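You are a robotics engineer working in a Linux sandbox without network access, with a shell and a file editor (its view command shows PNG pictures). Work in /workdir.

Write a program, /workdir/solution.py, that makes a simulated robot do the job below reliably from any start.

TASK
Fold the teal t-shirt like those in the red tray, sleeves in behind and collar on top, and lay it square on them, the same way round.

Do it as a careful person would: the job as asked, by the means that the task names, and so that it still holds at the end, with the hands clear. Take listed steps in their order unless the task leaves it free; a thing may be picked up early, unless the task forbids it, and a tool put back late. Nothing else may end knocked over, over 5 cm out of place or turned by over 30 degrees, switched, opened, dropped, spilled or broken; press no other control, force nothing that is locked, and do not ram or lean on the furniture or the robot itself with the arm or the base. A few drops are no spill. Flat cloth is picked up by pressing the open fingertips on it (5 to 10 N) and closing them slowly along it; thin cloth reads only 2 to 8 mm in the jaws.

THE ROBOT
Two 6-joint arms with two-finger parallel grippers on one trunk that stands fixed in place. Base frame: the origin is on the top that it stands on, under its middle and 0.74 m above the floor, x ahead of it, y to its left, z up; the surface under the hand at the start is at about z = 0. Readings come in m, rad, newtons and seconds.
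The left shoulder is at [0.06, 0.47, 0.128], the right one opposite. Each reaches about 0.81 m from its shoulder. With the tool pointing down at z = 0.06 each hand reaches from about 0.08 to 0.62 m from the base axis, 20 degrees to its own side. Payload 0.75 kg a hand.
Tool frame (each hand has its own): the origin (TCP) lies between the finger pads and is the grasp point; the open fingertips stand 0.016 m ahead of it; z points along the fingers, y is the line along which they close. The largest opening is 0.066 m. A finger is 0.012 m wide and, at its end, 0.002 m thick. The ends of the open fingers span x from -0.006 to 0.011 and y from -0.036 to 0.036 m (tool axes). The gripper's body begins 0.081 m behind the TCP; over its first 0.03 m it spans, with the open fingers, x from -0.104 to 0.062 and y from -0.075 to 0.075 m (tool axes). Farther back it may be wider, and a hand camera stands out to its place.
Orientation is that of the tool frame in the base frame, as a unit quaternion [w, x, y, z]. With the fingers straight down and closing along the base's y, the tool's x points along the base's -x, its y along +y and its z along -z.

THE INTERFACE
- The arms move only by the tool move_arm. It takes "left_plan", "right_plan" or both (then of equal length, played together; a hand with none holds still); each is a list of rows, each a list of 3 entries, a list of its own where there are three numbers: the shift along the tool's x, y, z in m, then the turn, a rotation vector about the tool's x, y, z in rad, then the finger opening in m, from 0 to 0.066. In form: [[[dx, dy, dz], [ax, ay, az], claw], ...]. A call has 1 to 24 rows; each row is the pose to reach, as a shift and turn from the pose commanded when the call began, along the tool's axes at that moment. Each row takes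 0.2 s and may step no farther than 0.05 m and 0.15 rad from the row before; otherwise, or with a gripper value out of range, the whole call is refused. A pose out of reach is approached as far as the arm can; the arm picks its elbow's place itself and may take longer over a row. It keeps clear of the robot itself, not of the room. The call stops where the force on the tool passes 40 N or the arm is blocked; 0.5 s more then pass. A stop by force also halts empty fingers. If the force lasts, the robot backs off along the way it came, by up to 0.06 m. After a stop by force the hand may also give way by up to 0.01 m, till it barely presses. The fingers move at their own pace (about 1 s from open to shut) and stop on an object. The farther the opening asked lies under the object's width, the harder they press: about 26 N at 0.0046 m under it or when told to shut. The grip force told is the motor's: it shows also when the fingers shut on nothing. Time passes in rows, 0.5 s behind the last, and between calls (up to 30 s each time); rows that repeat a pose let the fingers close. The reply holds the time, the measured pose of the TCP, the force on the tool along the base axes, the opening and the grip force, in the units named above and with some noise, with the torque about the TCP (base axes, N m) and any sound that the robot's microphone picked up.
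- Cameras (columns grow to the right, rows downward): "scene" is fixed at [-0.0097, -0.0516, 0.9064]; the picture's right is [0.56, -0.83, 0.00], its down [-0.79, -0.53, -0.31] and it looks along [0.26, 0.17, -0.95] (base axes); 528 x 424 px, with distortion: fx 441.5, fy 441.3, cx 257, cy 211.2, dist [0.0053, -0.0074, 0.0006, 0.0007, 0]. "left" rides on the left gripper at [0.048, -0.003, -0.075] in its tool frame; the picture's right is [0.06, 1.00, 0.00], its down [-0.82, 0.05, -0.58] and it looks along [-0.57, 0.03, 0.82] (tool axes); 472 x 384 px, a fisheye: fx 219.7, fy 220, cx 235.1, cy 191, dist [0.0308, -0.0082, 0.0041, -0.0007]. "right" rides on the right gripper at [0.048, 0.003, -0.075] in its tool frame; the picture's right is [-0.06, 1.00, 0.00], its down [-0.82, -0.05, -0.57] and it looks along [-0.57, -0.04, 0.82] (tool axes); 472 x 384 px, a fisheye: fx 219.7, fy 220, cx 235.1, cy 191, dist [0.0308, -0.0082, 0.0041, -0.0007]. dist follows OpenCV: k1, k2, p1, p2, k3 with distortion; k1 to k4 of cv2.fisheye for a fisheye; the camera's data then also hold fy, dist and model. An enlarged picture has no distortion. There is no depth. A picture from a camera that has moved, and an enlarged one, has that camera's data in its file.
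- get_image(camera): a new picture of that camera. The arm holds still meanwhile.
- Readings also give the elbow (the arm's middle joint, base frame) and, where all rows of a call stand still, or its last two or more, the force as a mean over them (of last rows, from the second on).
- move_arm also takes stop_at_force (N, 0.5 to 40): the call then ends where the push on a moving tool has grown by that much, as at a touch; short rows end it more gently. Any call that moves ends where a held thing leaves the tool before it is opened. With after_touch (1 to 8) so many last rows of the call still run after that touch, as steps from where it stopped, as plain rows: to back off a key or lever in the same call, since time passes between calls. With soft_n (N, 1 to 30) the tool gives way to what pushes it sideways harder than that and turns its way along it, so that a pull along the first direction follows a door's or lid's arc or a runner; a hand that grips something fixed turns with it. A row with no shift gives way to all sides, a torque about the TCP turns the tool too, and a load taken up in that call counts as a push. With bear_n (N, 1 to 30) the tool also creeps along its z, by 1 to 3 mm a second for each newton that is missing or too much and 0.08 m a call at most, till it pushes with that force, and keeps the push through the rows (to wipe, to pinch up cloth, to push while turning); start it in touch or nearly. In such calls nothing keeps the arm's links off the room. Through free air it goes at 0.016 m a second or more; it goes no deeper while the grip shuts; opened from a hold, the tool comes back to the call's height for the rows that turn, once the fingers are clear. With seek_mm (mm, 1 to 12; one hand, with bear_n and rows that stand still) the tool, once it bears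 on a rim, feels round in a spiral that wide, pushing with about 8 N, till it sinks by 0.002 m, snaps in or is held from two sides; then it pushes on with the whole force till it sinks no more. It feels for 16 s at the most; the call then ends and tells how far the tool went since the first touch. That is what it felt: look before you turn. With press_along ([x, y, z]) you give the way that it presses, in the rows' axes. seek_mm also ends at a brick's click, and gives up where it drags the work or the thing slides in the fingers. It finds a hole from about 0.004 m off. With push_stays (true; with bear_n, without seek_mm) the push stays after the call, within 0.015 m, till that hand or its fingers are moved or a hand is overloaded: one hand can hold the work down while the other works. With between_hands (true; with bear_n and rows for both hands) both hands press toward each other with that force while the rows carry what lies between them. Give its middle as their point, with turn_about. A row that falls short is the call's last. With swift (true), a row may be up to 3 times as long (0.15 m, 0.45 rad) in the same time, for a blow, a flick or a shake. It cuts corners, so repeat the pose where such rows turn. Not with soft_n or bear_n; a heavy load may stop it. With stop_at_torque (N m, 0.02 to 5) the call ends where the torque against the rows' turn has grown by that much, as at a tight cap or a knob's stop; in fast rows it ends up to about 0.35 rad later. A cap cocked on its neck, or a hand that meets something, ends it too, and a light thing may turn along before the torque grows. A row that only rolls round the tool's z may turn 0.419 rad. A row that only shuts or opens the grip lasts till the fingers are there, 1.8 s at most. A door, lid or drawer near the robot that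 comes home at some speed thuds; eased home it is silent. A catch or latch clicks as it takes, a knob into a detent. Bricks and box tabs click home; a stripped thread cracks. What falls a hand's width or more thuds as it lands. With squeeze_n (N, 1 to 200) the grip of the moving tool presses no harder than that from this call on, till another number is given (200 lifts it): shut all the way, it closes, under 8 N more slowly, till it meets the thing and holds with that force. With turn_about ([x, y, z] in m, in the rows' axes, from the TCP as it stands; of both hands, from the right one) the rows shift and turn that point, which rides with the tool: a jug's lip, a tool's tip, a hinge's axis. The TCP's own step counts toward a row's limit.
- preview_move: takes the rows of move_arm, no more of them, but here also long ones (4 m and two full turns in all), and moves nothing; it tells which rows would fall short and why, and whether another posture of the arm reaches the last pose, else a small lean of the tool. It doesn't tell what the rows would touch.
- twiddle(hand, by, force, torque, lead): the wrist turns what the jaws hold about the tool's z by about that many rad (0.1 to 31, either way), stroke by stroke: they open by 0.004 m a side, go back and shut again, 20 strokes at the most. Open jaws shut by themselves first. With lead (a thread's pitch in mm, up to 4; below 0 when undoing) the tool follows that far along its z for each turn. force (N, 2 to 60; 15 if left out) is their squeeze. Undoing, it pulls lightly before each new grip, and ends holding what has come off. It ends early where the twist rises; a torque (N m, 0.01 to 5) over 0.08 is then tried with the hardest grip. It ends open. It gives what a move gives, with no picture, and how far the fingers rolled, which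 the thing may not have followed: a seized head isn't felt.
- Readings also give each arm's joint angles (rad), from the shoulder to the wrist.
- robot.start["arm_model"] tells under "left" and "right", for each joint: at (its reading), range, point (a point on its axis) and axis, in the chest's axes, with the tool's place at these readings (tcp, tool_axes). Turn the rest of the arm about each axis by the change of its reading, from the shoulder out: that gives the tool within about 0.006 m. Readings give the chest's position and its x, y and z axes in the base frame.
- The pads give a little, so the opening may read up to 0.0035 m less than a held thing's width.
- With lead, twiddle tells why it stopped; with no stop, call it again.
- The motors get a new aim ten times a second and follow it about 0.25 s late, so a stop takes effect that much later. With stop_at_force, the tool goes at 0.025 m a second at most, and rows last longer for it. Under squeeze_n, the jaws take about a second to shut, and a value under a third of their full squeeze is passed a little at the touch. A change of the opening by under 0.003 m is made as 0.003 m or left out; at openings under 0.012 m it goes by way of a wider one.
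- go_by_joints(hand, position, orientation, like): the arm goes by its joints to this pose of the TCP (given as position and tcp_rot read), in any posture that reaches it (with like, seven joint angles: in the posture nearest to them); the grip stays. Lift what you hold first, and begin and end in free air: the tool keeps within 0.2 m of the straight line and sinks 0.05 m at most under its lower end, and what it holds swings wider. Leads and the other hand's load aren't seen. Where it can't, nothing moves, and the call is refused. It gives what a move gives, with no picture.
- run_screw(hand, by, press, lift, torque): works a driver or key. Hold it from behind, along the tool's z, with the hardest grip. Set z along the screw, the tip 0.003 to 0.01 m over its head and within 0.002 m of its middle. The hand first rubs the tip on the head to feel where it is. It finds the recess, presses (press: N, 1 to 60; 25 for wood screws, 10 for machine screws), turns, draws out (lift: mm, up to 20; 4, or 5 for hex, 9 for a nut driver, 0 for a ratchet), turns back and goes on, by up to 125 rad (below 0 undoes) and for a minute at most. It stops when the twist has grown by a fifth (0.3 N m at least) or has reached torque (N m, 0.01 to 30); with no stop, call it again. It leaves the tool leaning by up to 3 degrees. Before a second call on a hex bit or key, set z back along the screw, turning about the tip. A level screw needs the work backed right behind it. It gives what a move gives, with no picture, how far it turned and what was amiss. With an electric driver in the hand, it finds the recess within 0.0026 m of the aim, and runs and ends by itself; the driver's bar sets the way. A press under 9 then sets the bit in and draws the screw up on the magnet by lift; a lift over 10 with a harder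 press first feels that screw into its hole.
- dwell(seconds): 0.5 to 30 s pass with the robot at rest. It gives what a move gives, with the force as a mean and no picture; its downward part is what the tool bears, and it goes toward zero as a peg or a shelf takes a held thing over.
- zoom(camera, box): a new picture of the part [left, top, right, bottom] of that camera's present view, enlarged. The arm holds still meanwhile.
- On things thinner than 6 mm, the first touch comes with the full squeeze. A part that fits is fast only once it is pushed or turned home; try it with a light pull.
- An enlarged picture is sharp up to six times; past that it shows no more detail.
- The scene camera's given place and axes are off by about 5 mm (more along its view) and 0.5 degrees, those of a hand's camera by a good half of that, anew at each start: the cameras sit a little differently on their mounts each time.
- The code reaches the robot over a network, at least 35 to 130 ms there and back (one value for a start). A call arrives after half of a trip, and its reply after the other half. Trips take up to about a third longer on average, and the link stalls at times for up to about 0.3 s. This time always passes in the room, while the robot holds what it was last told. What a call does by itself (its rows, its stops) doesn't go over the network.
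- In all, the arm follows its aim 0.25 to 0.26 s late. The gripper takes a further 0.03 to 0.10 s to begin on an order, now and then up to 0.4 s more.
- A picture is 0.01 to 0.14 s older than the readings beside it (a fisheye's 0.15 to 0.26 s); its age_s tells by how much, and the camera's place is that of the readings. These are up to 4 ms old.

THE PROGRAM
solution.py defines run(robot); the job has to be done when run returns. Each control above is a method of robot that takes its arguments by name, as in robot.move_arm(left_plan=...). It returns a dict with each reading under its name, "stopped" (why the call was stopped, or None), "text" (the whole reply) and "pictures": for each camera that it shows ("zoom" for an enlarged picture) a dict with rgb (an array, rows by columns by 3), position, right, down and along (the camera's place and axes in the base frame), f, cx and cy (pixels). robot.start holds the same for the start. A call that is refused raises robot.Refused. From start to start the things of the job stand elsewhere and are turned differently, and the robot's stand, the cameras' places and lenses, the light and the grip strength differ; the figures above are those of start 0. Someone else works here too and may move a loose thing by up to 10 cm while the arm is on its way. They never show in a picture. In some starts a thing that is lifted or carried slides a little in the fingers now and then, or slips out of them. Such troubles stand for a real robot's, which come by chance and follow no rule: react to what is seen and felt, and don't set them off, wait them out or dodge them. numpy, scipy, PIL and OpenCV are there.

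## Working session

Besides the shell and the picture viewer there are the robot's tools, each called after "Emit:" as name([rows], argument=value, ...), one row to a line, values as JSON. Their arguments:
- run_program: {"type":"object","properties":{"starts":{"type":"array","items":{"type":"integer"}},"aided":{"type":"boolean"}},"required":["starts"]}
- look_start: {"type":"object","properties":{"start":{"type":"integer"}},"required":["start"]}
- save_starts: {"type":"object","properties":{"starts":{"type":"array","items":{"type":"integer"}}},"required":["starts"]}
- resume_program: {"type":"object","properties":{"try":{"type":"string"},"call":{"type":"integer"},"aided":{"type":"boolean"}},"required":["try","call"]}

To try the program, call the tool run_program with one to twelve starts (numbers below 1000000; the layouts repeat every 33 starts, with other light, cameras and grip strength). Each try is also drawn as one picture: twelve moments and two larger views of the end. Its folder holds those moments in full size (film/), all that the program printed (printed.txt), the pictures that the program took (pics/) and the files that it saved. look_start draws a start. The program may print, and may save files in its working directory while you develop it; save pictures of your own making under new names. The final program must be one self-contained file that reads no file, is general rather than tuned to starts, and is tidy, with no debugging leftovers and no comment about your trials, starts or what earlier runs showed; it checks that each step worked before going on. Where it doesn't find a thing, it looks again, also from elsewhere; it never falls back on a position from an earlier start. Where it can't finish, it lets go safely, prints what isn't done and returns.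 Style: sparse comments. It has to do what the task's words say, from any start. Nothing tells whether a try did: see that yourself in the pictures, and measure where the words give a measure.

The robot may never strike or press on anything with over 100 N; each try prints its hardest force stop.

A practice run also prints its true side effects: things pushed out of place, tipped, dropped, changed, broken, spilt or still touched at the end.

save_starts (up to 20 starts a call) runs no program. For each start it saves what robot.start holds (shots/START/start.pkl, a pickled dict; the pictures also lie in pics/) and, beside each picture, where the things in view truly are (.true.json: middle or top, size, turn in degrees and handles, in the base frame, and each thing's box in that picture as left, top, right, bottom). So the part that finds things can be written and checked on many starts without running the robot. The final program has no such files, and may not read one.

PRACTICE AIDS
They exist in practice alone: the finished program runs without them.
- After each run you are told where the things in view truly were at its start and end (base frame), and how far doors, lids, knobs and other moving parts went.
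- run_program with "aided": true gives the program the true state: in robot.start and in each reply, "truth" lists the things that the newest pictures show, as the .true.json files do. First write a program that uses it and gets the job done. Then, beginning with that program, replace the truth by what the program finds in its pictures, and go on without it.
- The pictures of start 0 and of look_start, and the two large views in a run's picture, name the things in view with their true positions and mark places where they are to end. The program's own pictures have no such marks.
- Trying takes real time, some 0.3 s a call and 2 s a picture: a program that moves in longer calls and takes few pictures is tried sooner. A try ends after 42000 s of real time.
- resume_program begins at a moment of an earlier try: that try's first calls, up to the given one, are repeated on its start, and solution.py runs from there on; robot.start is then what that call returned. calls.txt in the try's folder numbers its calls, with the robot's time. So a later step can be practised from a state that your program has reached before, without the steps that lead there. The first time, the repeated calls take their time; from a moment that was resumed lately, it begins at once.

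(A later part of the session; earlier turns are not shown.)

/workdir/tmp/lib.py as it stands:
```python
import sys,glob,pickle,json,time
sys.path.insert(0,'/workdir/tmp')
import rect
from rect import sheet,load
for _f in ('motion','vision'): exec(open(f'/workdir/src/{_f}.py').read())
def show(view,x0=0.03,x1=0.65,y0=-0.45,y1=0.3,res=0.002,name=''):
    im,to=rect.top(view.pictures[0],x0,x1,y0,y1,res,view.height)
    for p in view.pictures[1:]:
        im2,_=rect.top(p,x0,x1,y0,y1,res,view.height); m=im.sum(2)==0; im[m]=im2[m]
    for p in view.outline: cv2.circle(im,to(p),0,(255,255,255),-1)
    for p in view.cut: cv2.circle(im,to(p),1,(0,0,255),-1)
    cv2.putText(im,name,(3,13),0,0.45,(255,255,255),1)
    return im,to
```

```bash
cd /workdir; cat src/motion.py src/dev.py src/hands.py
```

```text
import numpy as np
import cv2
from scipy import ndimage
from scipy.optimize import least_squares, minimize
from scipy.spatial.transform import Rotation, Slerp

HANDS = ("left", "right")
SHOULDER = {"left": np.array([0.06, 0.47, 0.128]), "right": np.array([0.06, -0.47, 0.128])}
UPPER_ARM, FOREARM, HAND = 0.306, 0.3, 0.2
TIP = np.array([0.004, 0, 0.016])


def at(p, z):
    return np.array([p[0], p[1], z], float)


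def unit(v):
    return np.asarray(v, float) / max(np.linalg.norm(v), 1e-9)


def angle(v):
    return np.arctan2(v[1], v[0])


def along(a):
    return np.array([np.cos(a), np.sin(a)])


def wrap(a, period=2 * np.pi):
    return (a + period / 2) % period - period / 2


def heading(hand, p):
    return angle(np.asarray(p)[:2] - SHOULDER[hand][:2])


def spin(axis):
    return Rotation.from_rotvec(axis).as_matrix()


def upright(yaw, lean=0.0):
    """Fingers down and closing across yaw; lean tips them toward yaw."""
    return Rotation.from_euler("ZY", [yaw, np.pi - lean]).as_matrix()


def yaw_of(rot):
    return angle(rot[:, 1]) - np.pi / 2


def roll(hand, p, rot):
    """How far the wrist is rolled from its middle."""
    return wrap(yaw_of(rot) - heading(hand, p))


def stiffness(hand, p):
    """Newtons that the arm presses down with at p for each metre that it is held back."""
    return np.clip(150 / np.sum((p[:2] - SHOULDER[hand][:2]) ** 2), 800, 3000)


def in_reach(hand, p, fingers):
    """Whether the arm gets to p with the fingers pointing along each row of fingers."""
    wrist = p - HAND * fingers - SHOULDER[hand]
    flat, far = np.hypot(wrist[:, 0], wrist[:, 1]), np.linalg.norm(wrist, axis=1)
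    rise = np.arctan2(wrist[:, 2], flat) + np.arccos(np.clip(
        (UPPER_ARM ** 2 + far ** 2 - FOREARM ** 2) / (2 * UPPER_ARM * far), -1, 1))
    elbow = UPPER_ARM * np.c_[wrist[:, :2] * (np.cos(rise) / flat)[:, None], np.sin(rise)]
    bend = np.sum((wrist - elbow) * fingers, axis=1) / FOREARM
    return (far < 0.585) & (far > 0.16) & (bend > np.cos(1.95))


def reaching(hand, p, rot):
    """rot, tipped away from the shoulder as little as is needed to get to p."""
    if in_reach(hand, p, rot[None, :, 2])[0]:
        return rot
    side = at(along(heading(hand, p) - np.pi / 2), 0)
    turns = Rotation.from_rotvec(np.arange(0, 1.9, 0.01)[:, None] * side)
    fingers = turns.apply(rot[:, 2])
    good = in_reach(hand, p, fingers)
    best = np.argmax(good) if good.any() else np.argmax(fingers @ (p - SHOULDER[hand]))
    return turns[int(best)].as_matrix() @ rot


def pinch_pose(hand, xy, closing, least_lean=0.0, tilt=(0, 0, 0)):
    """The orientation nearest to the wanted closing line that sets both fingertips down at xy."""
    ahead = heading(hand, xy)
    off = wrap(angle(closing) - np.pi / 2 - 0.75 * ahead, np.pi) - 0.25 * ahead
    leans = np.arange(least_lean, 0.8, 0.02)
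    for share in np.linspace(1, 0, 11):
        yaw = ahead + off * share
        fingers = np.c_[np.sin(leans)[:, None] * along(yaw), -np.cos(leans)] @ spin(tilt).T
        good = in_reach(hand, at(xy, 0.04), fingers) & (leans < max(0.8 - 0.25 * share, least_lean + 0.2))
        if good.any():
            return spin(tilt) @ upright(yaw, leans[np.argmax(good)])
    return None


class Arms:
    def __init__(self, robot):
        self.robot, self.reading = robot, robot.start
        self.aim, self.rot, self.claw, self.astray = {}, {}, {}, set()
        for hand in HANDS:
            self.resync(hand)
            self.claw[hand] = min(self.width(hand), 0.066)

    def place(self, hand):
        return np.array(self.reading[hand + "_position"])

    def facing(self, hand):
        return Rotation.from_quat(np.roll(self.reading[hand + "_tcp_rot"], -1)).as_matrix()

    def width(self, hand):
        return self.reading[hand + "_grip_width"]

    def force(self, hand):
        return np.array(self.reading[hand + "_force"])

    def resync(self, hand):
        self.aim[hand], self.rot[hand] = self.place(hand), self.facing(hand)

    def play(self, rows, **options):
        """Runs rows of (place, orientation, opening) for each hand; False if they were cut short."""
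        for first in range(0, len(next(iter(rows.values()))), 24):
            part = {hand: rows[hand][first:first + 24] for hand in rows}
            plans = {hand + "_plan": [[(self.rot[hand].T @ (p - self.aim[hand])).tolist(),
                                       Rotation.from_matrix(self.rot[hand].T @ rot).as_rotvec().tolist(),
                                       float(claw)] for p, rot, claw in part[hand]] for hand in part}
            self.reading = self.robot.move_arm(**plans, **options)
            for hand in part:
                self.aim[hand], self.rot[hand], self.claw[hand] = part[hand][-1]
            log_move(self, part)  #DEV
            self.astray |= {hand for hand in part if np.linalg.norm(self.place(hand) - self.aim[hand]) > 0.04
                            or Rotation.from_matrix(self.facing(hand) @ self.rot[hand].T).magnitude() > 0.14}
            if self.reading["stopped"] or self.astray & set(part):
                for hand in part:
                    self.resync(hand)
                return False
        return True

    def reset(self, hand, place, rot):
        """Goes to the pose with the elbow up and the wrist bent down."""
        like = [-heading(hand, place), -0.55, 0, 2.18, 0, 1.52, -heading(hand, place)]
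        try:
            self.reading = self.robot.go_by_joints(hand=hand, position=list(place), like=like,
                                                   orientation=np.roll(Rotation.from_matrix(rot).as_quat(), 1).tolist())
        except self.robot.Refused:
            return
        self.aim[hand], self.rot[hand] = np.array(place), rot
        self.astray.discard(hand)
        log_move(self, {hand: [0]}); log('   RESET', self.reading['text'][:300])  #DEV
        if self.reading["stopped"]:
            self.resync(hand)

    def route(self, ways, step=0.047):
        """Rows through each hand's waypoints (place, orientation, opening); None keeps an entry."""
        count = max(len(way) for way in ways.values())
        dense, cost = {}, np.full(6 * count, 1e-6)
        for hand, way in ways.items():
            last = (self.aim[hand], self.rot[hand], self.claw[hand])
            poses = [last]
            for point in list(way) + [(None, None, None)] * (count - len(way)):
                p, rot, claw = (old if new is None else new for old, new in zip(last, point))
                p, turn = np.asarray(p, float), Rotation.from_matrix(last[1].T @ rot).as_rotvec()
                swing = wrap(heading(hand, p) - heading(hand, last[0]))
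                if abs(swing + roll(hand, p, rot) - roll(hand, *last[:2])) > np.pi and np.linalg.norm(turn) > 2:
                    turn -= 2 * np.pi * unit(turn)
                for t in np.arange(1, 7) / 6:
                    q = last[0] + (p - last[0]) * t
                    poses.append((q, reaching(hand, q, last[1] @ spin(turn * t)), claw))
                last = (p, rot, claw)
            places, rots = np.array([p[0] for p in poses]), Rotation.from_matrix([p[1] for p in poses])
            cost = np.maximum.reduce([cost, np.linalg.norm(np.diff(places, axis=0), axis=1) / step,
                                      (rots[:-1].inv() * rots[1:]).magnitude() / max(0.145, 3 * step)])
            dense[hand] = places, rots, [p[2] for p in poses]
        clock = np.r_[0, np.cumsum(cost)]
        ticks = np.linspace(0, clock[-1], int(np.ceil(clock[-1])) + 1)[1:]
        return {hand: list(zip(np.stack([np.interp(ticks, clock, c) for c in places.T], axis=1),
                               Slerp(clock, rots)(ticks).as_matrix(),
                               [claws[i] for i in np.searchsorted(clock, ticks)]))
                for hand, (places, rots, claws) in dense.items()}

    def move(self, ways, step=0.047, **options):
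        return self.play(self.route(ways, step), **options)

    def grip(self, hands, claw, squeeze=15):
        return self.play({hand: [(self.aim[hand], self.rot[hand], claw)] for hand in hands}, squeeze_n=squeeze)
import time as _time, pickle as _pickle, builtins as _builtins
_D={'f':None,'n':0,'t0':_time.time(),'truth':None}
def log(*a):
    if _D['f'] is None: _D['f']=open('log.txt','w')
    with np.printoptions(precision=3,suppress=True,linewidth=200): _builtins.print(*a,file=_D['f'],flush=True)
def log_move(s,part):
    L=s.reading; _D['calls']=_D.get('calls',0)+1
    log(f"  mv{_D['calls']} t={L['time_s']} w={_time.time()-_D['t0']:.0f} n={len(next(iter(part.values())))}",L['stopped'] or '',
        *[f"| {h[0]} {np.round(s.place(h),3).tolist()} e{np.round(1000*(s.place(h)-s.aim[h])).astype(int).tolist()} r{np.degrees(Rotation.from_matrix(s.facing(h)@s.rot[h].T).magnitude()):.0f} F{np.round(s.force(h)).astype(int).tolist()} g{1000*s.width(h):.1f}/{L[h+'_grip_force']:.0f}" for h in part])
    if L['stopped'] or any(np.linalg.norm(s.place(h)-s.aim[h])>0.022 for h in part): log('   TEXT',L['text'].split('time_s')[0][:400],L['text'][-300:].replace(chr(10),' '))
def keep(arms,r,name):
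    _D['n']+=1; _D['calls']=_D.get('calls',0)+1; _D['truth']=r.get('truth')
    r=dict(r); r['pictures']={k:{a:b for a,b in p.items() if a!='masks'} for k,p in r['pictures'].items()}; r['readings']={k:v for k,v in arms.reading.items() if k not in('pictures','truth','text')}
    _pickle.dump(r,open(f"r{_D['n']:03d}_{name}.pkl",'wb'))
    log(f"  pic{_D['n']} call{_D['calls']} {name}")
def shot(arms,cam,name=None,box=None):
    r=arms.robot.get_image(camera=cam) if box is None else arms.robot.zoom(camera=cam,box=[int(x) for x in box])
    keep(arms,r,name or cam); return r['pictures'][cam if box is None else 'zoom']
def truth(name='teal'): return ([t for t in _D['truth'] or [] if name in t['name']]+[None])[0]


SIDE = {"left": 1, "right": -1}
PARK = {"left": (0.25, 0.48, 0.2), "right": (0.25, -0.52, 0.2)}
LOOKOUTS = np.array([[0.34, 0.3], [0.25, -0.25], [0.36, 0.0], [0.42, -0.3], [0.2, 0.15]])


class Setback(Exception):
    """A step went wrong, and the work has to begin again."""


class Missed(Setback):
    """The fingers did not get the cloth, and the step can be tried again."""


def nearer(p):
    return "left" if p[1] > 0 else "right"


class Hands(Arms):
    doubted = False

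    def picture(self, camera):
        reply = self.robot.get_image(camera=camera)
        picture = dict(reply["pictures"][camera])
        if camera in HANDS:
            picture["opening"] = self.width(camera)
        keep(self, dict(reply, pictures={camera: picture}), camera)  #DEV
        return picture

    def go(self, ways, step=0.047):
        if not self.move(ways, step):
            raise Setback("an arm was stopped on its way")

    def rise(self, hand, height):
        return at(self.aim[hand], max(self.aim[hand][2], height)), None, None

    def park(self, hands=HANDS):
        for hand in self.astray & set(hands):
            self.astray.discard(hand)
            self.move({hand: [self.rise(hand, 0.22)]})
            self.reset(hand, PARK[hand], upright(0))
        ways = {}
        for hand in hands:
            if np.linalg.norm(self.aim[hand] - PARK[hand]) > 0.02:
                # A stretched arm sheds its lean early, or its wrist would pass through the straight.
                stretched = np.linalg.norm(self.aim[hand][:2] - SHOULDER[hand][:2]) > 0.6
                ways[hand] = [(self.rise(hand, 0.13)[0], upright(yaw_of(self.rot[hand])) if stretched else None, None),
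                              (PARK[hand], upright(0), None)]
        if ways:
            self.move(ways)

    def peer(self, spot, height=0.3):
        """A picture from the nearer hand's camera, looking down on spot past the fingers."""
        hand = nearer(spot)
        self.park([other for other in HANDS if other != hand])
        yaw = heading(hand, spot)
        place = at(spot - 0.01 * along(yaw), height)
        rot = reaching(hand, place, upright(yaw))
        place[:2] -= height * rot[:2, 2] / -rot[2, 2] * 0.6
        self.move({hand: [self.rise(hand, 0.15), (place, upright(yaw), 0.066)]})
        return self.picture(hand)

    def survey(self, height):
        """The whole shirt from above; the hands' cameras add what the scene camera doesn't show."""
        self.park()
        view, lookouts = View(self.picture("scene"), height), list(LOOKOUTS)
        while view.area < 0.003:
            if not lookouts:
                raise Setback("the teal shirt was not found")
            view = View(self.peer(lookouts.pop(0)), height)
        for _ in range(3):
            if len(view.cut) < 8:
                break
            spot = view.cut[np.argmin(np.linalg.norm(view.cut - view.cut.mean(axis=0), axis=1))]
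            view.add(self.peer(spot + 0.03 * unit(spot - view.cloth.mean(axis=0))))
        return view

    def pinch(self, view, spots, opening, floor=0.0, clear=0.08, lean=0.0, tilt=(0, 0, 0)):
        """Pinches the cloth at each hand's (spot, closing line); gives how far the hands saw the spots shifted."""
        rots = {hand: pinch_pose(hand, *spots[hand], lean, tilt) for hand in spots}
        if any(rot is None for rot in rots.values()):
            raise Missed("the cloth is out of reach")
        self.park([hand for hand in HANDS if hand not in spots])
        tips = {hand: spots[hand][0] for hand in spots}

        def tcp(hand, height):
            return at(tips[hand], floor + height) - rots[hand] @ TIP

        def press(hands):
            give = {hand: min(0.008, 10 / stiffness(hand, tips[hand])) for hand in hands}
            self.move({hand: [(tcp(hand, 0.012), None, None), (tcp(hand, 0.003 - give[hand]), None, None)]
                       for hand in hands}, step=0.015)
            eased = {}
            for hand in hands:
                held, force = self.place(hand)[2] - self.aim[hand][2], np.linalg.norm(self.force(hand))
                if force > 25 and held > 0:
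                    eased[hand] = held * (1 - 13 / force)
                elif not -0.0015 < held - give[hand] < 8 / stiffness(hand, tips[hand]):
                    eased[hand] = held - give[hand] - 0.001
            if eased:
                self.move({hand: [(self.aim[hand] + [0, 0, rise], None, None)] for hand, rise in eased.items()})
            self.grip(hands, 0.0)

        if not self.move({hand: [self.rise(hand, floor + clear + 0.02), (tcp(hand, clear), rots[hand], opening),
                                 (tcp(hand, 0.022 + 2 * (view.height - floor)), None, None)] for hand in spots}):
            raise Missed("an arm was stopped on its way to the cloth")
        shifts = {hand: shift_to_match(view.sign, self.picture(hand), tips[hand], view.height, 0.022, 0.036)
                  for hand in spots}
        self.doubted = not self.doubted and any(shift is None for shift in shifts.values())
        if self.doubted:
            raise Missed("the cloth is not where it was seen")
        for hand in spots:
            shifts[hand] = np.zeros(2) if shifts[hand] is None else shifts[hand]
            # The soft joints trail sideways as they did on the way, and give outward under the press.
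            out, lag = along(heading(hand, tips[hand])), (self.place(hand) - self.aim[hand])[:2]
            tips[hand] = tips[hand] + shifts[hand] - 0.6 * (lag - out * (lag @ out)) - 0.004 * out
        press(spots)
        empty = [hand for hand in spots if not self.holding([hand])]
        if empty:
            self.move({hand: [(tcp(hand, 0.02), rots[hand], None)] for hand in empty})
            self.grip(empty, min(opening + 0.008, 0.066))
            for hand in empty:
                around = view.cloth - spots[hand][0]
                tips[hand] = tips[hand] + 0.008 * unit(around[np.linalg.norm(around, axis=1) < 0.035].sum(axis=0))
            press(empty)
        if not self.holding(spots):
            raise Missed("the fingers shut on nothing")
        log('  got', *[self.reached(hand) - spots[hand][0] - shifts[hand] for hand in spots])  #DEV
        return np.mean(list(shifts.values()), axis=0)

    def holding(self, hands):
        return all(self.width(hand) > 0.0008 and self.reading[hand + "_grip_force"] > 4 for hand in hands)

    def tip(self, hand):
        return self.aim[hand] + self.rot[hand] @ TIP

    def reached(self, hand):
        return (self.place(hand) + self.facing(hand) @ TIP)[:2]

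    def gap(self):
        return np.linalg.norm(self.reached("left") - self.reached("right"))

    def carry(self, ways, step=0.047):
        """Moves the fingertips through (place, orientation); tells whether they got there with the cloth."""
        rows = {}
        for hand, way in ways.items():
            rot, rows[hand] = self.rot[hand], []
            for place, turn in way:
                rot = rot if turn is None else turn
                rows[hand].append((place - reaching(hand, place - rot @ TIP, rot) @ TIP, rot, None))
        return self.move(rows, step) and self.holding(ways)

    def grasp_line(self):
        """The direction in which the two hands' line faces, and each hand's yaw against it."""
        facing = angle(self.tip("left") - self.tip("right")) - np.pi / 2
        return wrap(facing), {hand: yaw_of(self.rot[hand]) - facing for hand in HANDS}

    def tow(self, gap, yaws, way, lean=0.0, step=0.047):
        """Carries the cloth with the hands a gap apart through (middle, height, facing, tilt)."""
        ways = {hand: [] for hand in HANDS}
        for hand in HANDS:
            ahead = heading(hand, self.aim[hand])
            yaw = ahead + wrap(self.grasp_line()[0] + yaws[hand] - ahead) - self.grasp_line()[0]
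            for middle, height, facing, tilt in way:
                across = along(facing + np.pi / 2)
                place = middle + SIDE[hand] * gap / 2 * across
                ahead = heading(hand, place)
                rot = upright(np.clip(facing + yaw, ahead - 2.3, ahead + 2.3), lean)
                ways[hand].append((at(place, height), spin(tilt * at(across, 0)) @ rot))
        if not self.carry(ways, step):
            raise Setback("the cloth slipped or an arm was stopped")

    def release(self, hands, opening=0.024):
        """Opens the fingers and draws them out of the cloth."""
        self.grip(hands, opening)
        self.move({hand: [(self.aim[hand] - 0.04 * self.rot[hand][:, 2], None, None)] for hand in hands}, step=0.025)
```

```bash
cd /workdir; cat src/vision.py src/tray.py exp/common3.py exp/e14.py
```

```text
CELL = 0.002
GRID_START = np.array([-0.1, -0.64])
GRID = GRID_START + CELL * np.stack(np.meshgrid(np.arange(440), np.arange(640), indexing="ij"), axis=-1)

# Half of the shirt's outline from the hem's middle to the neck: across, then up.
PATTERN = np.array([[0, 0], [0.158, 0], [0.159, 0.255], [0.204, 0.252], [0.245, 0.336],
                    [0.128, 0.397], [0.06, 0.424], [0.05, 0.436], [0.025, 0.427], [0, 0.425]])
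HALF, LENGTH = PATTERN[1, 0], PATTERN[-1, 1]
CORNERS = np.array([[1, 1], [1, -1], [-1, -1], [-1, 1]]) / 2


class Frame:
    """A place and direction on the table, with coordinates across (to the left) and up."""

    def __init__(self, origin, turn):
        self.origin, self.turn = np.asarray(origin, float), turn
        self.up, self.across = along(turn), along(turn + np.pi / 2)

    def point(self, p):
        return self.origin + np.asarray(p, float) @ np.array([self.across, self.up])

    def local(self, p):
        return (np.asarray(p, float) - self.origin) @ np.array([self.across, self.up]).T


def pixels(picture, points):
    d = points - picture["position"]
    x, y, z = d @ picture["right"], d @ picture["down"], d @ picture["along"]
    k = picture.get("dist")
    if picture.get("model") == "fisheye":
        r = np.hypot(x, y) + 1e-9
        t = np.arctan2(r, z)
        scale = np.where(t < 1.1, t * np.polyval([*k[3::-1], 1], t * t) / r, 1e3)
    else:
        scale = 1 / np.maximum(z, 1e-3)
        if k is not None:
            scale = scale * np.polyval([k[1], k[0], 1], np.minimum((x * x + y * y) * scale ** 2, 1))
    return ((picture["cx"] + picture["f"] * x * scale).astype(np.float32),
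            (picture["cy"] + picture.get("fy", picture["f"]) * y * scale).astype(np.float32))


def project(picture, layer, points, height):
    u, v = pixels(picture, np.concatenate([points, np.full(points.shape[:-1] + (1,), height)], axis=-1))
    return cv2.remap(layer.astype(np.float32), u, v, cv2.INTER_LINEAR)


def opened(mask, size):
    return cv2.morphologyEx(mask.astype(np.uint8), cv2.MORPH_OPEN, np.ones((size, size))) > 0


def grown(mask, size):
    return cv2.dilate(mask.astype(np.uint8), cv2.getStructuringElement(cv2.MORPH_ELLIPSE, (size, size))) > 0


def fingers(picture):
    """Where the fingers lie in a hand's picture."""
    rows, columns = np.indices(picture["rgb"].shape[:2])
    if "opening" not in picture:
        return rows < 0
    outward = np.abs(columns - picture["cx"]) - 1170 * picture["opening"]
    return (rows > picture["cy"] - 60 + 0.2 * outward) & (outward > 0.12 * (rows - picture["cy"]) - 6)


def colours(picture):
    """Masks of the picture: teal, red, yellow, and what the robot's own dark parts don't hide."""
    if "masks" not in picture:
        r, g, b = np.moveaxis(np.log(cv2.GaussianBlur(picture["rgb"].astype(np.float32), (0, 0), 0.8) + 4), -1, 0)
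        cool, blue = g - r, b - g
        teal = opened((cool > 0.15) & (cool - blue > 0.2) & (blue > -0.25) & (g > np.log(24)), 2)
        hidden = opened(~teal & (g < np.log(125)) & ((cool + blue > -0.16) | (g < np.log(22))), 5)
        picture["masks"] = {"teal": teal, "seen": (teal | ~grown(hidden, 5)) & ~fingers(picture),
                            "red": opened((cool - 0.8 * blue < -0.18) & (blue > -0.25), 2),
                            "yellow": opened((blue < -0.35) & (cool > 0.05 + 0.3 * blue), 2)}
    return picture["masks"]


def signs(picture, points, height, colour="teal"):
    """Over points at a height: 1 where the colour is, -1 where it isn't, 0 where that isn't seen."""
    masks = colours(picture)
    return project(picture, masks["seen"] * (2.0 * masks[colour] - 1), points, height)


def sample(raster, points):
    index = (np.asarray(points) - GRID_START) / CELL
    return ndimage.map_coordinates(raster, np.moveaxis(index, -1, 0), order=1, mode="nearest")


def largest(mask):
    labels, count = ndimage.label(mask)
    return labels == 1 + np.argmax(np.bincount(labels.ravel(), minlength=2)[1:]) if count else mask


def shift_to_match(raster, picture, spot, height, spread, limit):
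    """How far the picture shows the raster's teal shape around spot shifted; None if they don't agree."""
    inner, outer = int(2.2 * spread / CELL), int(limit / CELL)
    steps = np.arange(-inner - outer, inner + outer + 1) * CELL
    offsets = np.stack(np.meshgrid(steps, steps, indexing="ij"), axis=-1)
    middle = offsets[outer:-outer, outer:-outer]
    wanted = (sample(raster, spot + middle) * np.exp(-(middle ** 2).sum(-1) / (2 * spread ** 2))).astype(np.float32)
    seen = signs(picture, spot + offsets, height)
    overlap = cv2.matchTemplate(np.abs(seen), np.abs(wanted), cv2.TM_CCORR) / np.abs(wanted).sum()
    agreement = cv2.matchTemplate(seen, wanted, cv2.TM_CCORR) / np.abs(wanted).sum() / (overlap + 0.01)
    shifts = offsets[inner:-inner, inner:-inner]
    best = np.unravel_index(np.argmax(agreement - 0.06 * (shifts ** 2).sum(-1) / limit ** 2), agreement.shape)
    log('  aim', spot, shifts[best], round(float(agreement[best]), 2), round(float(overlap[best]), 2))  #DEV
    if overlap[best] < 0.15:
        return np.zeros(2)
    return shifts[best] if agreement[best] > 0.55 else None


def turned(picture, turn):
    rot = Rotation.from_rotvec(turn)
    return dict(picture, **{axis: rot.apply(picture[axis]) for axis in ("right", "down", "along")})


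class View:
    """The table from above, put together from pictures."""

    def __init__(self, picture, height=0.004):
        self.height, self.pictures = height, [picture]
        self.teal = signs(picture, GRID, height)
        self.trace()

    def add(self, picture):
        """Fills unseen parts from a hand's picture, whose aim is first matched to what is known."""
        border = grown(self.shape, 31) & grown(~self.shape, 31) & (np.abs(self.teal) > 0.9)
        if border.sum() > 300:
            points, known = GRID[border][None, ::5], self.teal[border][::5]
            masks = colours(picture)
            layer = masks["seen"] * (2.0 * masks["teal"] - 1)
            turn = np.zeros(3)
            for blur in (8, 2):
                soft, seen = (cv2.GaussianBlur(m.astype(np.float32), (0, 0), blur) for m in (layer, masks["seen"]))

                def mismatch(t):
                    camera = turned(picture, t)
                    cover = project(camera, seen, points, self.height)[0]
                    return (t @ t - project(camera, soft, points, self.height)[0] @ known / (cover.sum() + 20))

                turn = minimize(mismatch, turn, method="Nelder-Mead", options={
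                    "initial_simplex": turn + np.r_[np.zeros((1, 3)), np.eye(3) * blur * 0.005],
                    "xatol": 1e-3, "fatol": 1e-3}).x
            picture = turned(picture, turn)
        self.pictures.append(picture)
        self.teal = np.clip(self.teal + 2 * (1 - np.abs(self.teal)) * signs(picture, GRID, self.height), -1, 1)
        self.trace()

    def trace(self):
        self.shape = ndimage.binary_fill_holes(largest(opened(self.teal > 0.05, 2)))
        self.cloth = GRID[self.shape]
        self.area = len(self.cloth) * CELL ** 2
        unseen = opened(~self.shape & (self.teal > -0.5), 3)
        self.sign = np.where(self.shape, 1, np.where(unseen, 0, -1)).astype(np.float32)
        rim = self.shape & grown(~self.shape, 3)
        self.cut = GRID[rim & grown(unseen, 5)]
        self.outline = GRID[rim]
        mask = self.shape.astype(np.uint8)
        self.depth = CELL * np.where(self.shape, cv2.distanceTransform(mask, cv2.DIST_L2, 5) - 0.5,
                                     0.5 - cv2.distanceTransform(1 - mask, cv2.DIST_L2, 5))

    def layer(self, pick):
        """pick(picture) over the table, from the first picture that sees each place."""
        out, todo = np.zeros(self.shape.shape, np.float32), np.ones(self.shape.shape, bool)
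        for picture in self.pictures:
            here = todo & (project(picture, colours(picture)["seen"], GRID, self.height) > 0.9)
            out[here] = project(picture, pick(picture), GRID, self.height)[here]
            todo &= ~here
        return out

    def edge(self, start, direction):
        """Where the way from start along direction leaves the cloth."""
        way = start + np.arange(0, 0.5, 0.001)[:, None] * direction
        return way[np.argmax(sample(self.depth, way) < 0)]


def stitches(corners, pitch=0.008):
    """Points along a half outline and its mirror image."""
    points = np.concatenate([np.linspace(a, b, int(np.linalg.norm(b - a) / pitch) + 1, endpoint=False)
                             for a, b in zip(corners[:-1], corners[1:])])
    return np.r_[points, points * [-1, 1]]


HEM_PART = stitches(np.r_[PATTERN[:2], [[HALF, 0.17]]])
TOP_PART = stitches(PATTERN[5:])


def misfit(view, frame, points):
    return np.abs(sample(view.depth, frame.point(points)))


def fit(view, frame, points):
    found = least_squares(lambda q: sample(view.depth, Frame(q[:2], q[2]).point(points)),
                          [*frame.origin, frame.turn], loss="cauchy", f_scale=0.003,
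                          x_scale=[0.01, 0.01, 0.05], max_nfev=25)
    return Frame(found.x[:2], found.x[2])


def follow(old, frame, new, guess):
    """Where the frame on the old view's cloth lies in the new view, and the share of the outline that bears it out."""
    points = new.outline[sample(1.0 * grown(new.sign == 0, 9), new.outline) == 0]

    def moved(q):
        return Frame(guess.point(q[:2]), guess.turn + q[2])

    def misses(q):
        return np.r_[sample(old.depth, frame.point(moved(q).local(points))), q * [0.5, 0.5, 0.05]]

    q = np.zeros(3)
    for scale in (0.008, 0.003):
        q = least_squares(misses, q, loss="cauchy", f_scale=scale, x_scale=[0.01, 0.01, 0.1], max_nfev=20).x
    return moved(q), np.sum(np.abs(misses(q)[:-3]) < 0.004) / len(old.outline)


def find_hem(view):
    """The shirt's frame from its hem and sides, and the share of them that the outline shows."""
    contour = max(cv2.findContours(view.shape.astype(np.uint8), cv2.RETR_EXTERNAL, cv2.CHAIN_APPROX_NONE)[0], key=len)
    corners = GRID_START + CELL * cv2.approxPolyDP(cv2.convexHull(contour), 0.006 / CELL, True)[:, 0, ::-1]
    middle = view.cloth.mean(axis=0)
    guesses = []
    for a in corners:
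        for b in corners:
            frame = Frame((a + b) / 2, angle(b - a) - np.pi / 2)
            if abs(np.linalg.norm(b - a) - 2 * HALF) < 0.06 and frame.local(middle)[1] > 0:
                guesses.append((np.minimum(misfit(view, frame, HEM_PART), 0.03).mean(), frame))
    best = None, 0.0
    for _, frame in sorted(guesses, key=lambda guess: guess[0])[:4]:
        frame = fit(view, frame, HEM_PART)
        share = np.mean(np.exp(-(misfit(view, frame, HEM_PART) / 0.012) ** 2))
        if share > best[1]:
            best = frame, share
    return best


def find_ends(view):
    """The two points of the outline that lie farthest apart."""
    hull = cv2.convexHull(view.outline.astype(np.float32))[:, 0].astype(float)
    far = np.linalg.norm(hull[:, None] - hull, axis=-1)
    return hull[list(np.unravel_index(np.argmax(far), far.shape))]


def beyond(frame, size, points):
    """How far the points lie outside the rectangle of that size around the frame's origin."""
    return (np.abs(frame.local(points)) - np.asarray(size) / 2).max(axis=-1)


def rectangle(outline, turn):
    """The rectangle that most of the outline follows: its middle's frame, and its width and length."""
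    span = np.percentile(Frame((0, 0), turn).local(outline), [5, 95], axis=0)
    guess = [*Frame((0, 0), turn).point(span.mean(axis=0)), turn, *(span[1] - span[0])]
    q = least_squares(lambda q: beyond(Frame(q[:2], q[2]), q[3:], outline), guess, loss="soft_l1",
                      f_scale=0.004, x_scale=[0.01, 0.01, 0.05, 0.01, 0.01], max_nfev=40).x
    return Frame(q[:2], q[2]), q[3:]


TRAY, RIM = np.array([0.245, 0.29]), 0.012
PILE, PILE_TOP = np.array([0.189, 0.225]), 0.046


def rim_points(picture):
    """The tray's outer edge, where the picture shows it against the table."""
    red = signs(picture, GRID, RIM, "red")
    shape = largest(grown(red > 0.05, 9)) & (red > 0.05)
    if shape.sum() < 100:
        return np.zeros((0, 2))
    hull = cv2.convexHull(np.argwhere(shape)[:, ::-1].astype(np.int32))
    inside = cv2.fillConvexPoly(np.zeros(shape.shape, np.uint8), hull, 1) > 0
    cloth = (signs(picture, GRID, RIM, "yellow") > 0) | (signs(picture, GRID, RIM) > 0)
    clear = ~shape & grown(~inside, 5) & (red < -0.05) & ~grown(cloth, 3)
    return GRID[shape & grown(clear, 3) & ~grown(opened(np.abs(red) < 0.05, 2), 7)]


def adjusted(picture, error):
    """The picture with its camera's usual errors of turn and place applied so many times."""
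    turn = (0.05 if "opening" in picture else 0.009) * error[:3]
    return dict(turned(picture, turn), position=picture["position"] + 0.005 * error[3:])


def fit_tray(pictures):
    """The tray's frame (either way round), the first picture put right, and the rim's share that it shows."""
    rims = [rim_points(picture) for picture in pictures]
    if len(rims[0]) < 100:
        return None, pictures[0], 0.0
    axes = [np.array([picture[axis] for axis in ("right", "down", "along")]) for picture in pictures]
    rays = [(np.c_[rim, np.full(len(rim), RIM)] - picture["position"]) @ axis.T
            for rim, picture, axis in zip(rims, pictures, axes)]

    def gaps(q, i):
        camera = adjusted(pictures[i], q[3 + 6 * i:9 + 6 * i])
        ray = rays[i] @ np.array([camera[axis] for axis in ("right", "down", "along")])
        points = camera["position"][:2] + ray[:, :2] * (RIM - camera["position"][2]) / ray[:, 2:]
        return beyond(Frame(q[:2], q[2]), TRAY - CELL, points)

    def solve(q, reach):
        def misses(q):
            rim = [np.arctan(gaps(q, i) / reach) * min(reach, 0.01) / 0.003 for i in range(len(q) // 6)]
            return np.concatenate(rim + [q[3:]])
        return least_squares(misses, q, x_scale=np.r_[0.01, 0.01, 0.05, np.ones(len(q) - 3)], max_nfev=30)

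    middle, _, turn = cv2.minAreaRect(rims[0].astype(np.float32))
    q = min((solve(np.r_[middle, np.radians(turn + quarter), np.zeros(6)], 0.01) for quarter in (0, 90)),
            key=lambda found: found.cost).x
    q = solve(solve(np.r_[q, np.zeros(6 * len(pictures) - 6)], 0.015).x, 0.003).x
    share = np.sum(np.abs(gaps(q, 0)) < 0.003) * CELL / (1.8 * TRAY.sum())
    log('  tray', q[:2], np.degrees(q[2]).round(1), q[3:], [len(rim) for rim in rims], round(share, 2))  #DEV
    return Frame(q[:2], q[2]), adjusted(pictures[0], q[3:9]), share


def tray_in(picture, guess):
    """The tray's frame as this one picture shows it."""
    rim = rim_points(picture)
    q = least_squares(lambda q: np.r_[beyond(Frame(q[:2], q[2]), TRAY - CELL, rim), 0.3 * (q[:2] - guess.origin)],
                      [*guess.origin, guess.turn], loss="soft_l1", f_scale=0.002, x_scale=[0.01, 0.01, 0.05]).x
    return Frame(q[:2], q[2])


def creases(picture, frame, height, reach=0.13):
    """Points in the frame, and how much darker each is than its surroundings."""
    steps = np.arange(-reach, reach, CELL)
    points = np.stack(np.meshgrid(steps, steps, indexing="ij"), axis=-1)
    light = project(picture, np.log(picture["rgb"].sum(axis=-1) + 12.0), frame.point(points), height)
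    light = cv2.GaussianBlur(light, (0, 0), 0.8)
    return points, cv2.morphologyEx(light, cv2.MORPH_BLACKHAT, cv2.getStructuringElement(cv2.MORPH_ELLIPSE, (9, 9)))


def neckline(picture, frame, height):
    """How clearly a front neckline shows at the frame's upper end."""
    points, dark = creases(picture, frame, height)
    turns = np.linspace(-1.15, 1.15, 21)
    best = 0.0
    for across in np.arange(-0.024, 0.025, 0.002):
        for up in np.arange(0.07, 0.115, 0.002):
            arc = np.c_[across + 0.056 * np.sin(turns), up - 0.058 * np.cos(turns)]
            line = ndimage.map_coordinates(dark, ((arc - points[0, 0]) / CELL).T, order=1)
            best = max(best, np.mean(np.sort(line)[:15]))
    return best

V={}
def terr(fr):
    t=truth('tray')
    if t: log('  TRAY err',1000*(fr.origin-t['centre'][:2]),np.degrees(wrap(fr.turn-np.radians(t['yaw']+90))).round(1),t['centre'],t['yaw'])
def seen(A,view,name,*a):
    log('LOOK',name,round(view.area,4),len(view.pictures),*a,{k:v for k,v in (truth() or {}).items() if k in('top_z','lies_open')}); keep(A,{'pictures':{'scene':{k:v for k,v in view.pictures[0].items() if k!='masks'}},'truth':_D['truth']},'V'+name); _D['calls']-=1
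def final(A):
    A.park(); c=shot(A,'scene','end'); u,v=pixels(c,np.array([at(A.tray.point(p),z) for p in TRAY/2*[[1,1],[1,-1],[-1,1],[-1,-1]] for z in(0,.07)]))
    box=[max(u.min()-12,0),max(v.min()-12,0),min(u.max()+12,527),min(v.max()+12,423)]
    if box[2]-box[0]>60 and box[3]-box[1]>60: shot(A,'scene','Zend',box)
LAY={0: (0.205, 0.037), 1: (0.224, -0.034), 2: (0.281, -0.073), 3: (0.356, -0.089), 4: (0.323, -0.081), 5: (0.417, -0.047), 6: (0.416, 0.083), 7: (0.22, 0.065), 8: (0.415, 0.014), 9: (0.257, -0.011), 10: (0.356, -0.061), 11: (0.376, -0.08), 12: (0.357, -0.087), 13: (0.326, -0.056), 14: (0.303, 0.013), 15: (0.225, 0.056), 16: (0.374, -0.125), 17: (0.306, -0.056), 18: (0.285, 0.036), 19: (0.293, -0.123), 20: (0.332, -0.044), 21: (0.22, -0.035), 22: (0.366, -0.098), 23: (0.351, 0.033), 24: (0.298, -0.092), 25: (0.323, -0.047), 26: (0.283, -0.013), 27: (0.32, -0.018), 28: (0.324, 0.049), 29: (0.348, -0.016), 30: (0.269, 0.011), 31: (0.434, -0.06), 32: (0.29, 0.013)}
def begin(A):
    V.clear(); T=_D['truth']=A.robot.start.get('truth')
    if T and TABLE:
        k=min(LAY,key=lambda k:np.hypot(LAY[k][0]-T[0]['centre'][0],LAY[k][1]-T[0]['centre'][1])); V.update(TABLE.get(k,{})); log('layout',k,V)
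def fault(A,name):
    if V.get('fault')==name:
        V['fault']=None; log('FAULT',name)
        if name.startswith('slip'): A.grip([V.get('hand','right')],0.02)
        raise Setback('injected '+name)
def edges(view,frame):
    for s in (1,-1): log('  edges', s, np.array([side_edge(view, frame, s, up) for up in (0.025, 0.06, 0.12, 0.2, 0.29, 0.34, 0.38)]))
TABLE={2:dict(fault='strip',limit=300),8:dict(fault='pile',limit=300),12:dict(fault='slip1',limit=300)}
```

```bash
cd /workdir; cat tmp/judge.py; cat tmp/sh.py; cat tmp/pk.py
```

```text
# final state in the true pile frame, from the zoomed scene picture calibrated on the tray rim
exec(open('/workdir/tmp/lib.py').read()); log=lambda *a:None
exec(open('/workdir/src/tray.py').read())
ims=[]
for run in sys.argv[1].split(','):
  for d in sorted(glob.glob(f'/workdir/runs/{run}'),key=lambda d:(d.split('_')[0],int(d.split('start')[-1]))):
    fs=sorted(glob.glob(d+'/r*_Zend.pkl'))
    for f in (fs if len(sys.argv)>2 else fs[-1:]):
        c,r=load(f); c=dict(c); c.pop('masks',None)
        T=load(sorted(g for g in glob.glob(d+'/r*_end.pkl') if g<f)[-1])[1].get('truth') or r.get('truth')
        tr=[t for t in T if 'tray' in t['name']][0]; te=[t for t in T if 'teal' in t['name']][0]; ye=([t for t in T if 'yellow' in t['name']]+[None])[0]
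        fr=Frame(tr['centre'][:2],np.radians(tr['yaw']+90)); rim=rim_points(c)
        q=least_squares(lambda q:beyond(Frame(q[:2],q[2]),TRAY-CELL,rim),[*fr.origin,fr.turn],loss='soft_l1',f_scale=.002,x_scale=[.01,.01,.05]).x; seen=Frame(q[:2],q[2])
        st=np.arange(-.17,.17,.001); P=np.stack(np.meshgrid(st,st),-1)
        im=np.dstack([project(c,c['rgb'][...,k],seen.point(P),.06) for k in (2,1,0)]).astype(np.uint8).copy()
        m=ndimage.binary_fill_holes(largest(opened(signs(c,seen.point(P),.06)>.05,3))); o=P[m&grown(~m,3)]
        if ye: pile=Frame(fr.local(ye['centre'][:2])[::-1]*[1,1],0); off=fr.local(ye['centre'][:2]); ty=np.radians(ye['yaw']-tr['yaw'])
        else: off=np.array([-.003,.003]); ty=0.02
        R=np.array([[np.cos(ty),-np.sin(ty)],[np.sin(ty),np.cos(ty)]]); L=(o-off)@R.T
        lo,hi=L.min(0),L.max(0); (cx,cy),(w,l),a=cv2.minAreaRect(o.astype(np.float32))
        core,size=rectangle(o[:,::-1],0); out=beyond(core,size,o[:,::-1]).max()
        to=lambda p:tuple(np.round((np.asarray(p)+.17)/.001).astype(int).tolist())
        cv2.polylines(im,[np.array([to(off+np.array(s)*[.0945,.1145]@R) for s in([1,1],[1,-1],[-1,-1],[-1,1])])],True,(255,255,255),1)
        cv2.polylines(im,[np.array([to(core.point(np.array(s)*size/2)[::-1]) for s in([1,1],[1,-1],[-1,-1],[-1,1])])],True,(255,0,0),1)
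        im=cv2.resize(im,None,fx=1.25,fy=1.25); cv2.putText(im,d.split('/')[-1],(3,13),0,.45,(255,255,255),1); ims.append(im)
        print(d.split('/')[-1],'edges(mm out) L,R,fold,collar',np.round(1000*np.array([-lo[0]-.0945,hi[0]-.0945,-lo[1]-.1145,hi[1]-.1145])).astype(int),'minrect',np.round(1000*np.sort([w,l])).astype(int),'core',np.round(1000*size).astype(int),'turn',round(np.degrees(core.turn-ty)),'out',round(1000*out),'fill',round(m.sum()*1e-6/(w*l),2),'top',te['top_z'],'centre',np.round(1000*(fr.local(te['centre'][:2])-off)).astype(int),'neck',np.round(1000*(fr.local(te['neck'][:2])-off)).astype(int),'yellow',np.round(1000*off).astype(int))
sheet(ims,3 if len(ims)<7 else 4,'/workdir/tmp/v.png')
import sys; sys.path.insert(0,'/workdir/tmp')
from rect import *
# usage: sh.py rundirglob pattern cols res [y0 y1]
run=sys.argv[1]; pat=sys.argv[2]; cols=int(sys.argv[3]); res=float(sys.argv[4]) if len(sys.argv)>4 else 0.002
k=dict(y0=float(sys.argv[5]),y1=float(sys.argv[6])) if len(sys.argv)>5 else {}
ims=[]
for r in run.split(','):
  for d in sorted(glob.glob(f'/workdir/runs/{r}'),key=lambda d:int(d.split('start')[-1])):
    fs=sorted(set(f for p in pat.split(',') for f in glob.glob(f'{d}/r*_{p}.pkl')))
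    ims+=[draw(f,res=res,**k) for f in fs]
sheet(ims,cols,'/workdir/tmp/v.png'); print(len(ims))
import sys,glob; sys.path.insert(0,'/workdir/tmp')
from rect import *
# pk.py cols scale run:a-b,c ...
ims=[]
for a in sys.argv[3:]:
    run,sel=a.split(':'); 
    for s in sel.split(','):
        if s[0].isdigit():
            lo,hi=(s.split('-')*2)[:2]; fs=[f for i in range(int(lo),int(hi)+1) for f in glob.glob(f'/workdir/runs/{run}/r{i:03d}_*.pkl')]
        else: fs=sorted(glob.glob(f'/workdir/runs/{run}/r*_{s}.pkl'))
        for f in fs:
            c,r=load(f); im=cv2.resize(c['rgb'][:,:,::-1],None,fx=float(sys.argv[2])*472/c['rgb'].shape[1],fy=float(sys.argv[2])*472/c['rgb'].shape[1],interpolation=cv2.INTER_AREA); cv2.putText(im,f.split('runs/')[1][:-4],(3,13),0,0.45,(255,255,255),1); ims.append(im)
sheet(ims,int(sys.argv[1]),'/workdir/tmp/v.png')
```

```bash
cd /workdir; rm -f tmp/v.png; python3 tmp/judge.py '020_*' all
```

```text
020_start297 edges(mm out) L,R,fold,collar [-246   70 -270   65] minrect [10 26] core [14 32] turn 12 out 1 fill 1.16 top 0.032 centre [327 124] neck [345 320] yellow [ 2 -7]Traceback (most recent call last):
  File "/workdir/tmp/judge.py", line 20, in <module>
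    lo,hi=L.min(0),L.max(0); (cx,cy),(w,l),a=cv2.minAreaRect(o.astype(np.float32))
          ~~~~~^^^
    return umr_minimum(a, axis, None, out, keepdims, initial, where)
ValueError: zero-size array to reduction operation minimum which has no identity
```

View /workdir/tmp/v.png

```text
The path /workdir/tmp/v.png does not exist. Please provide a valid path.
```

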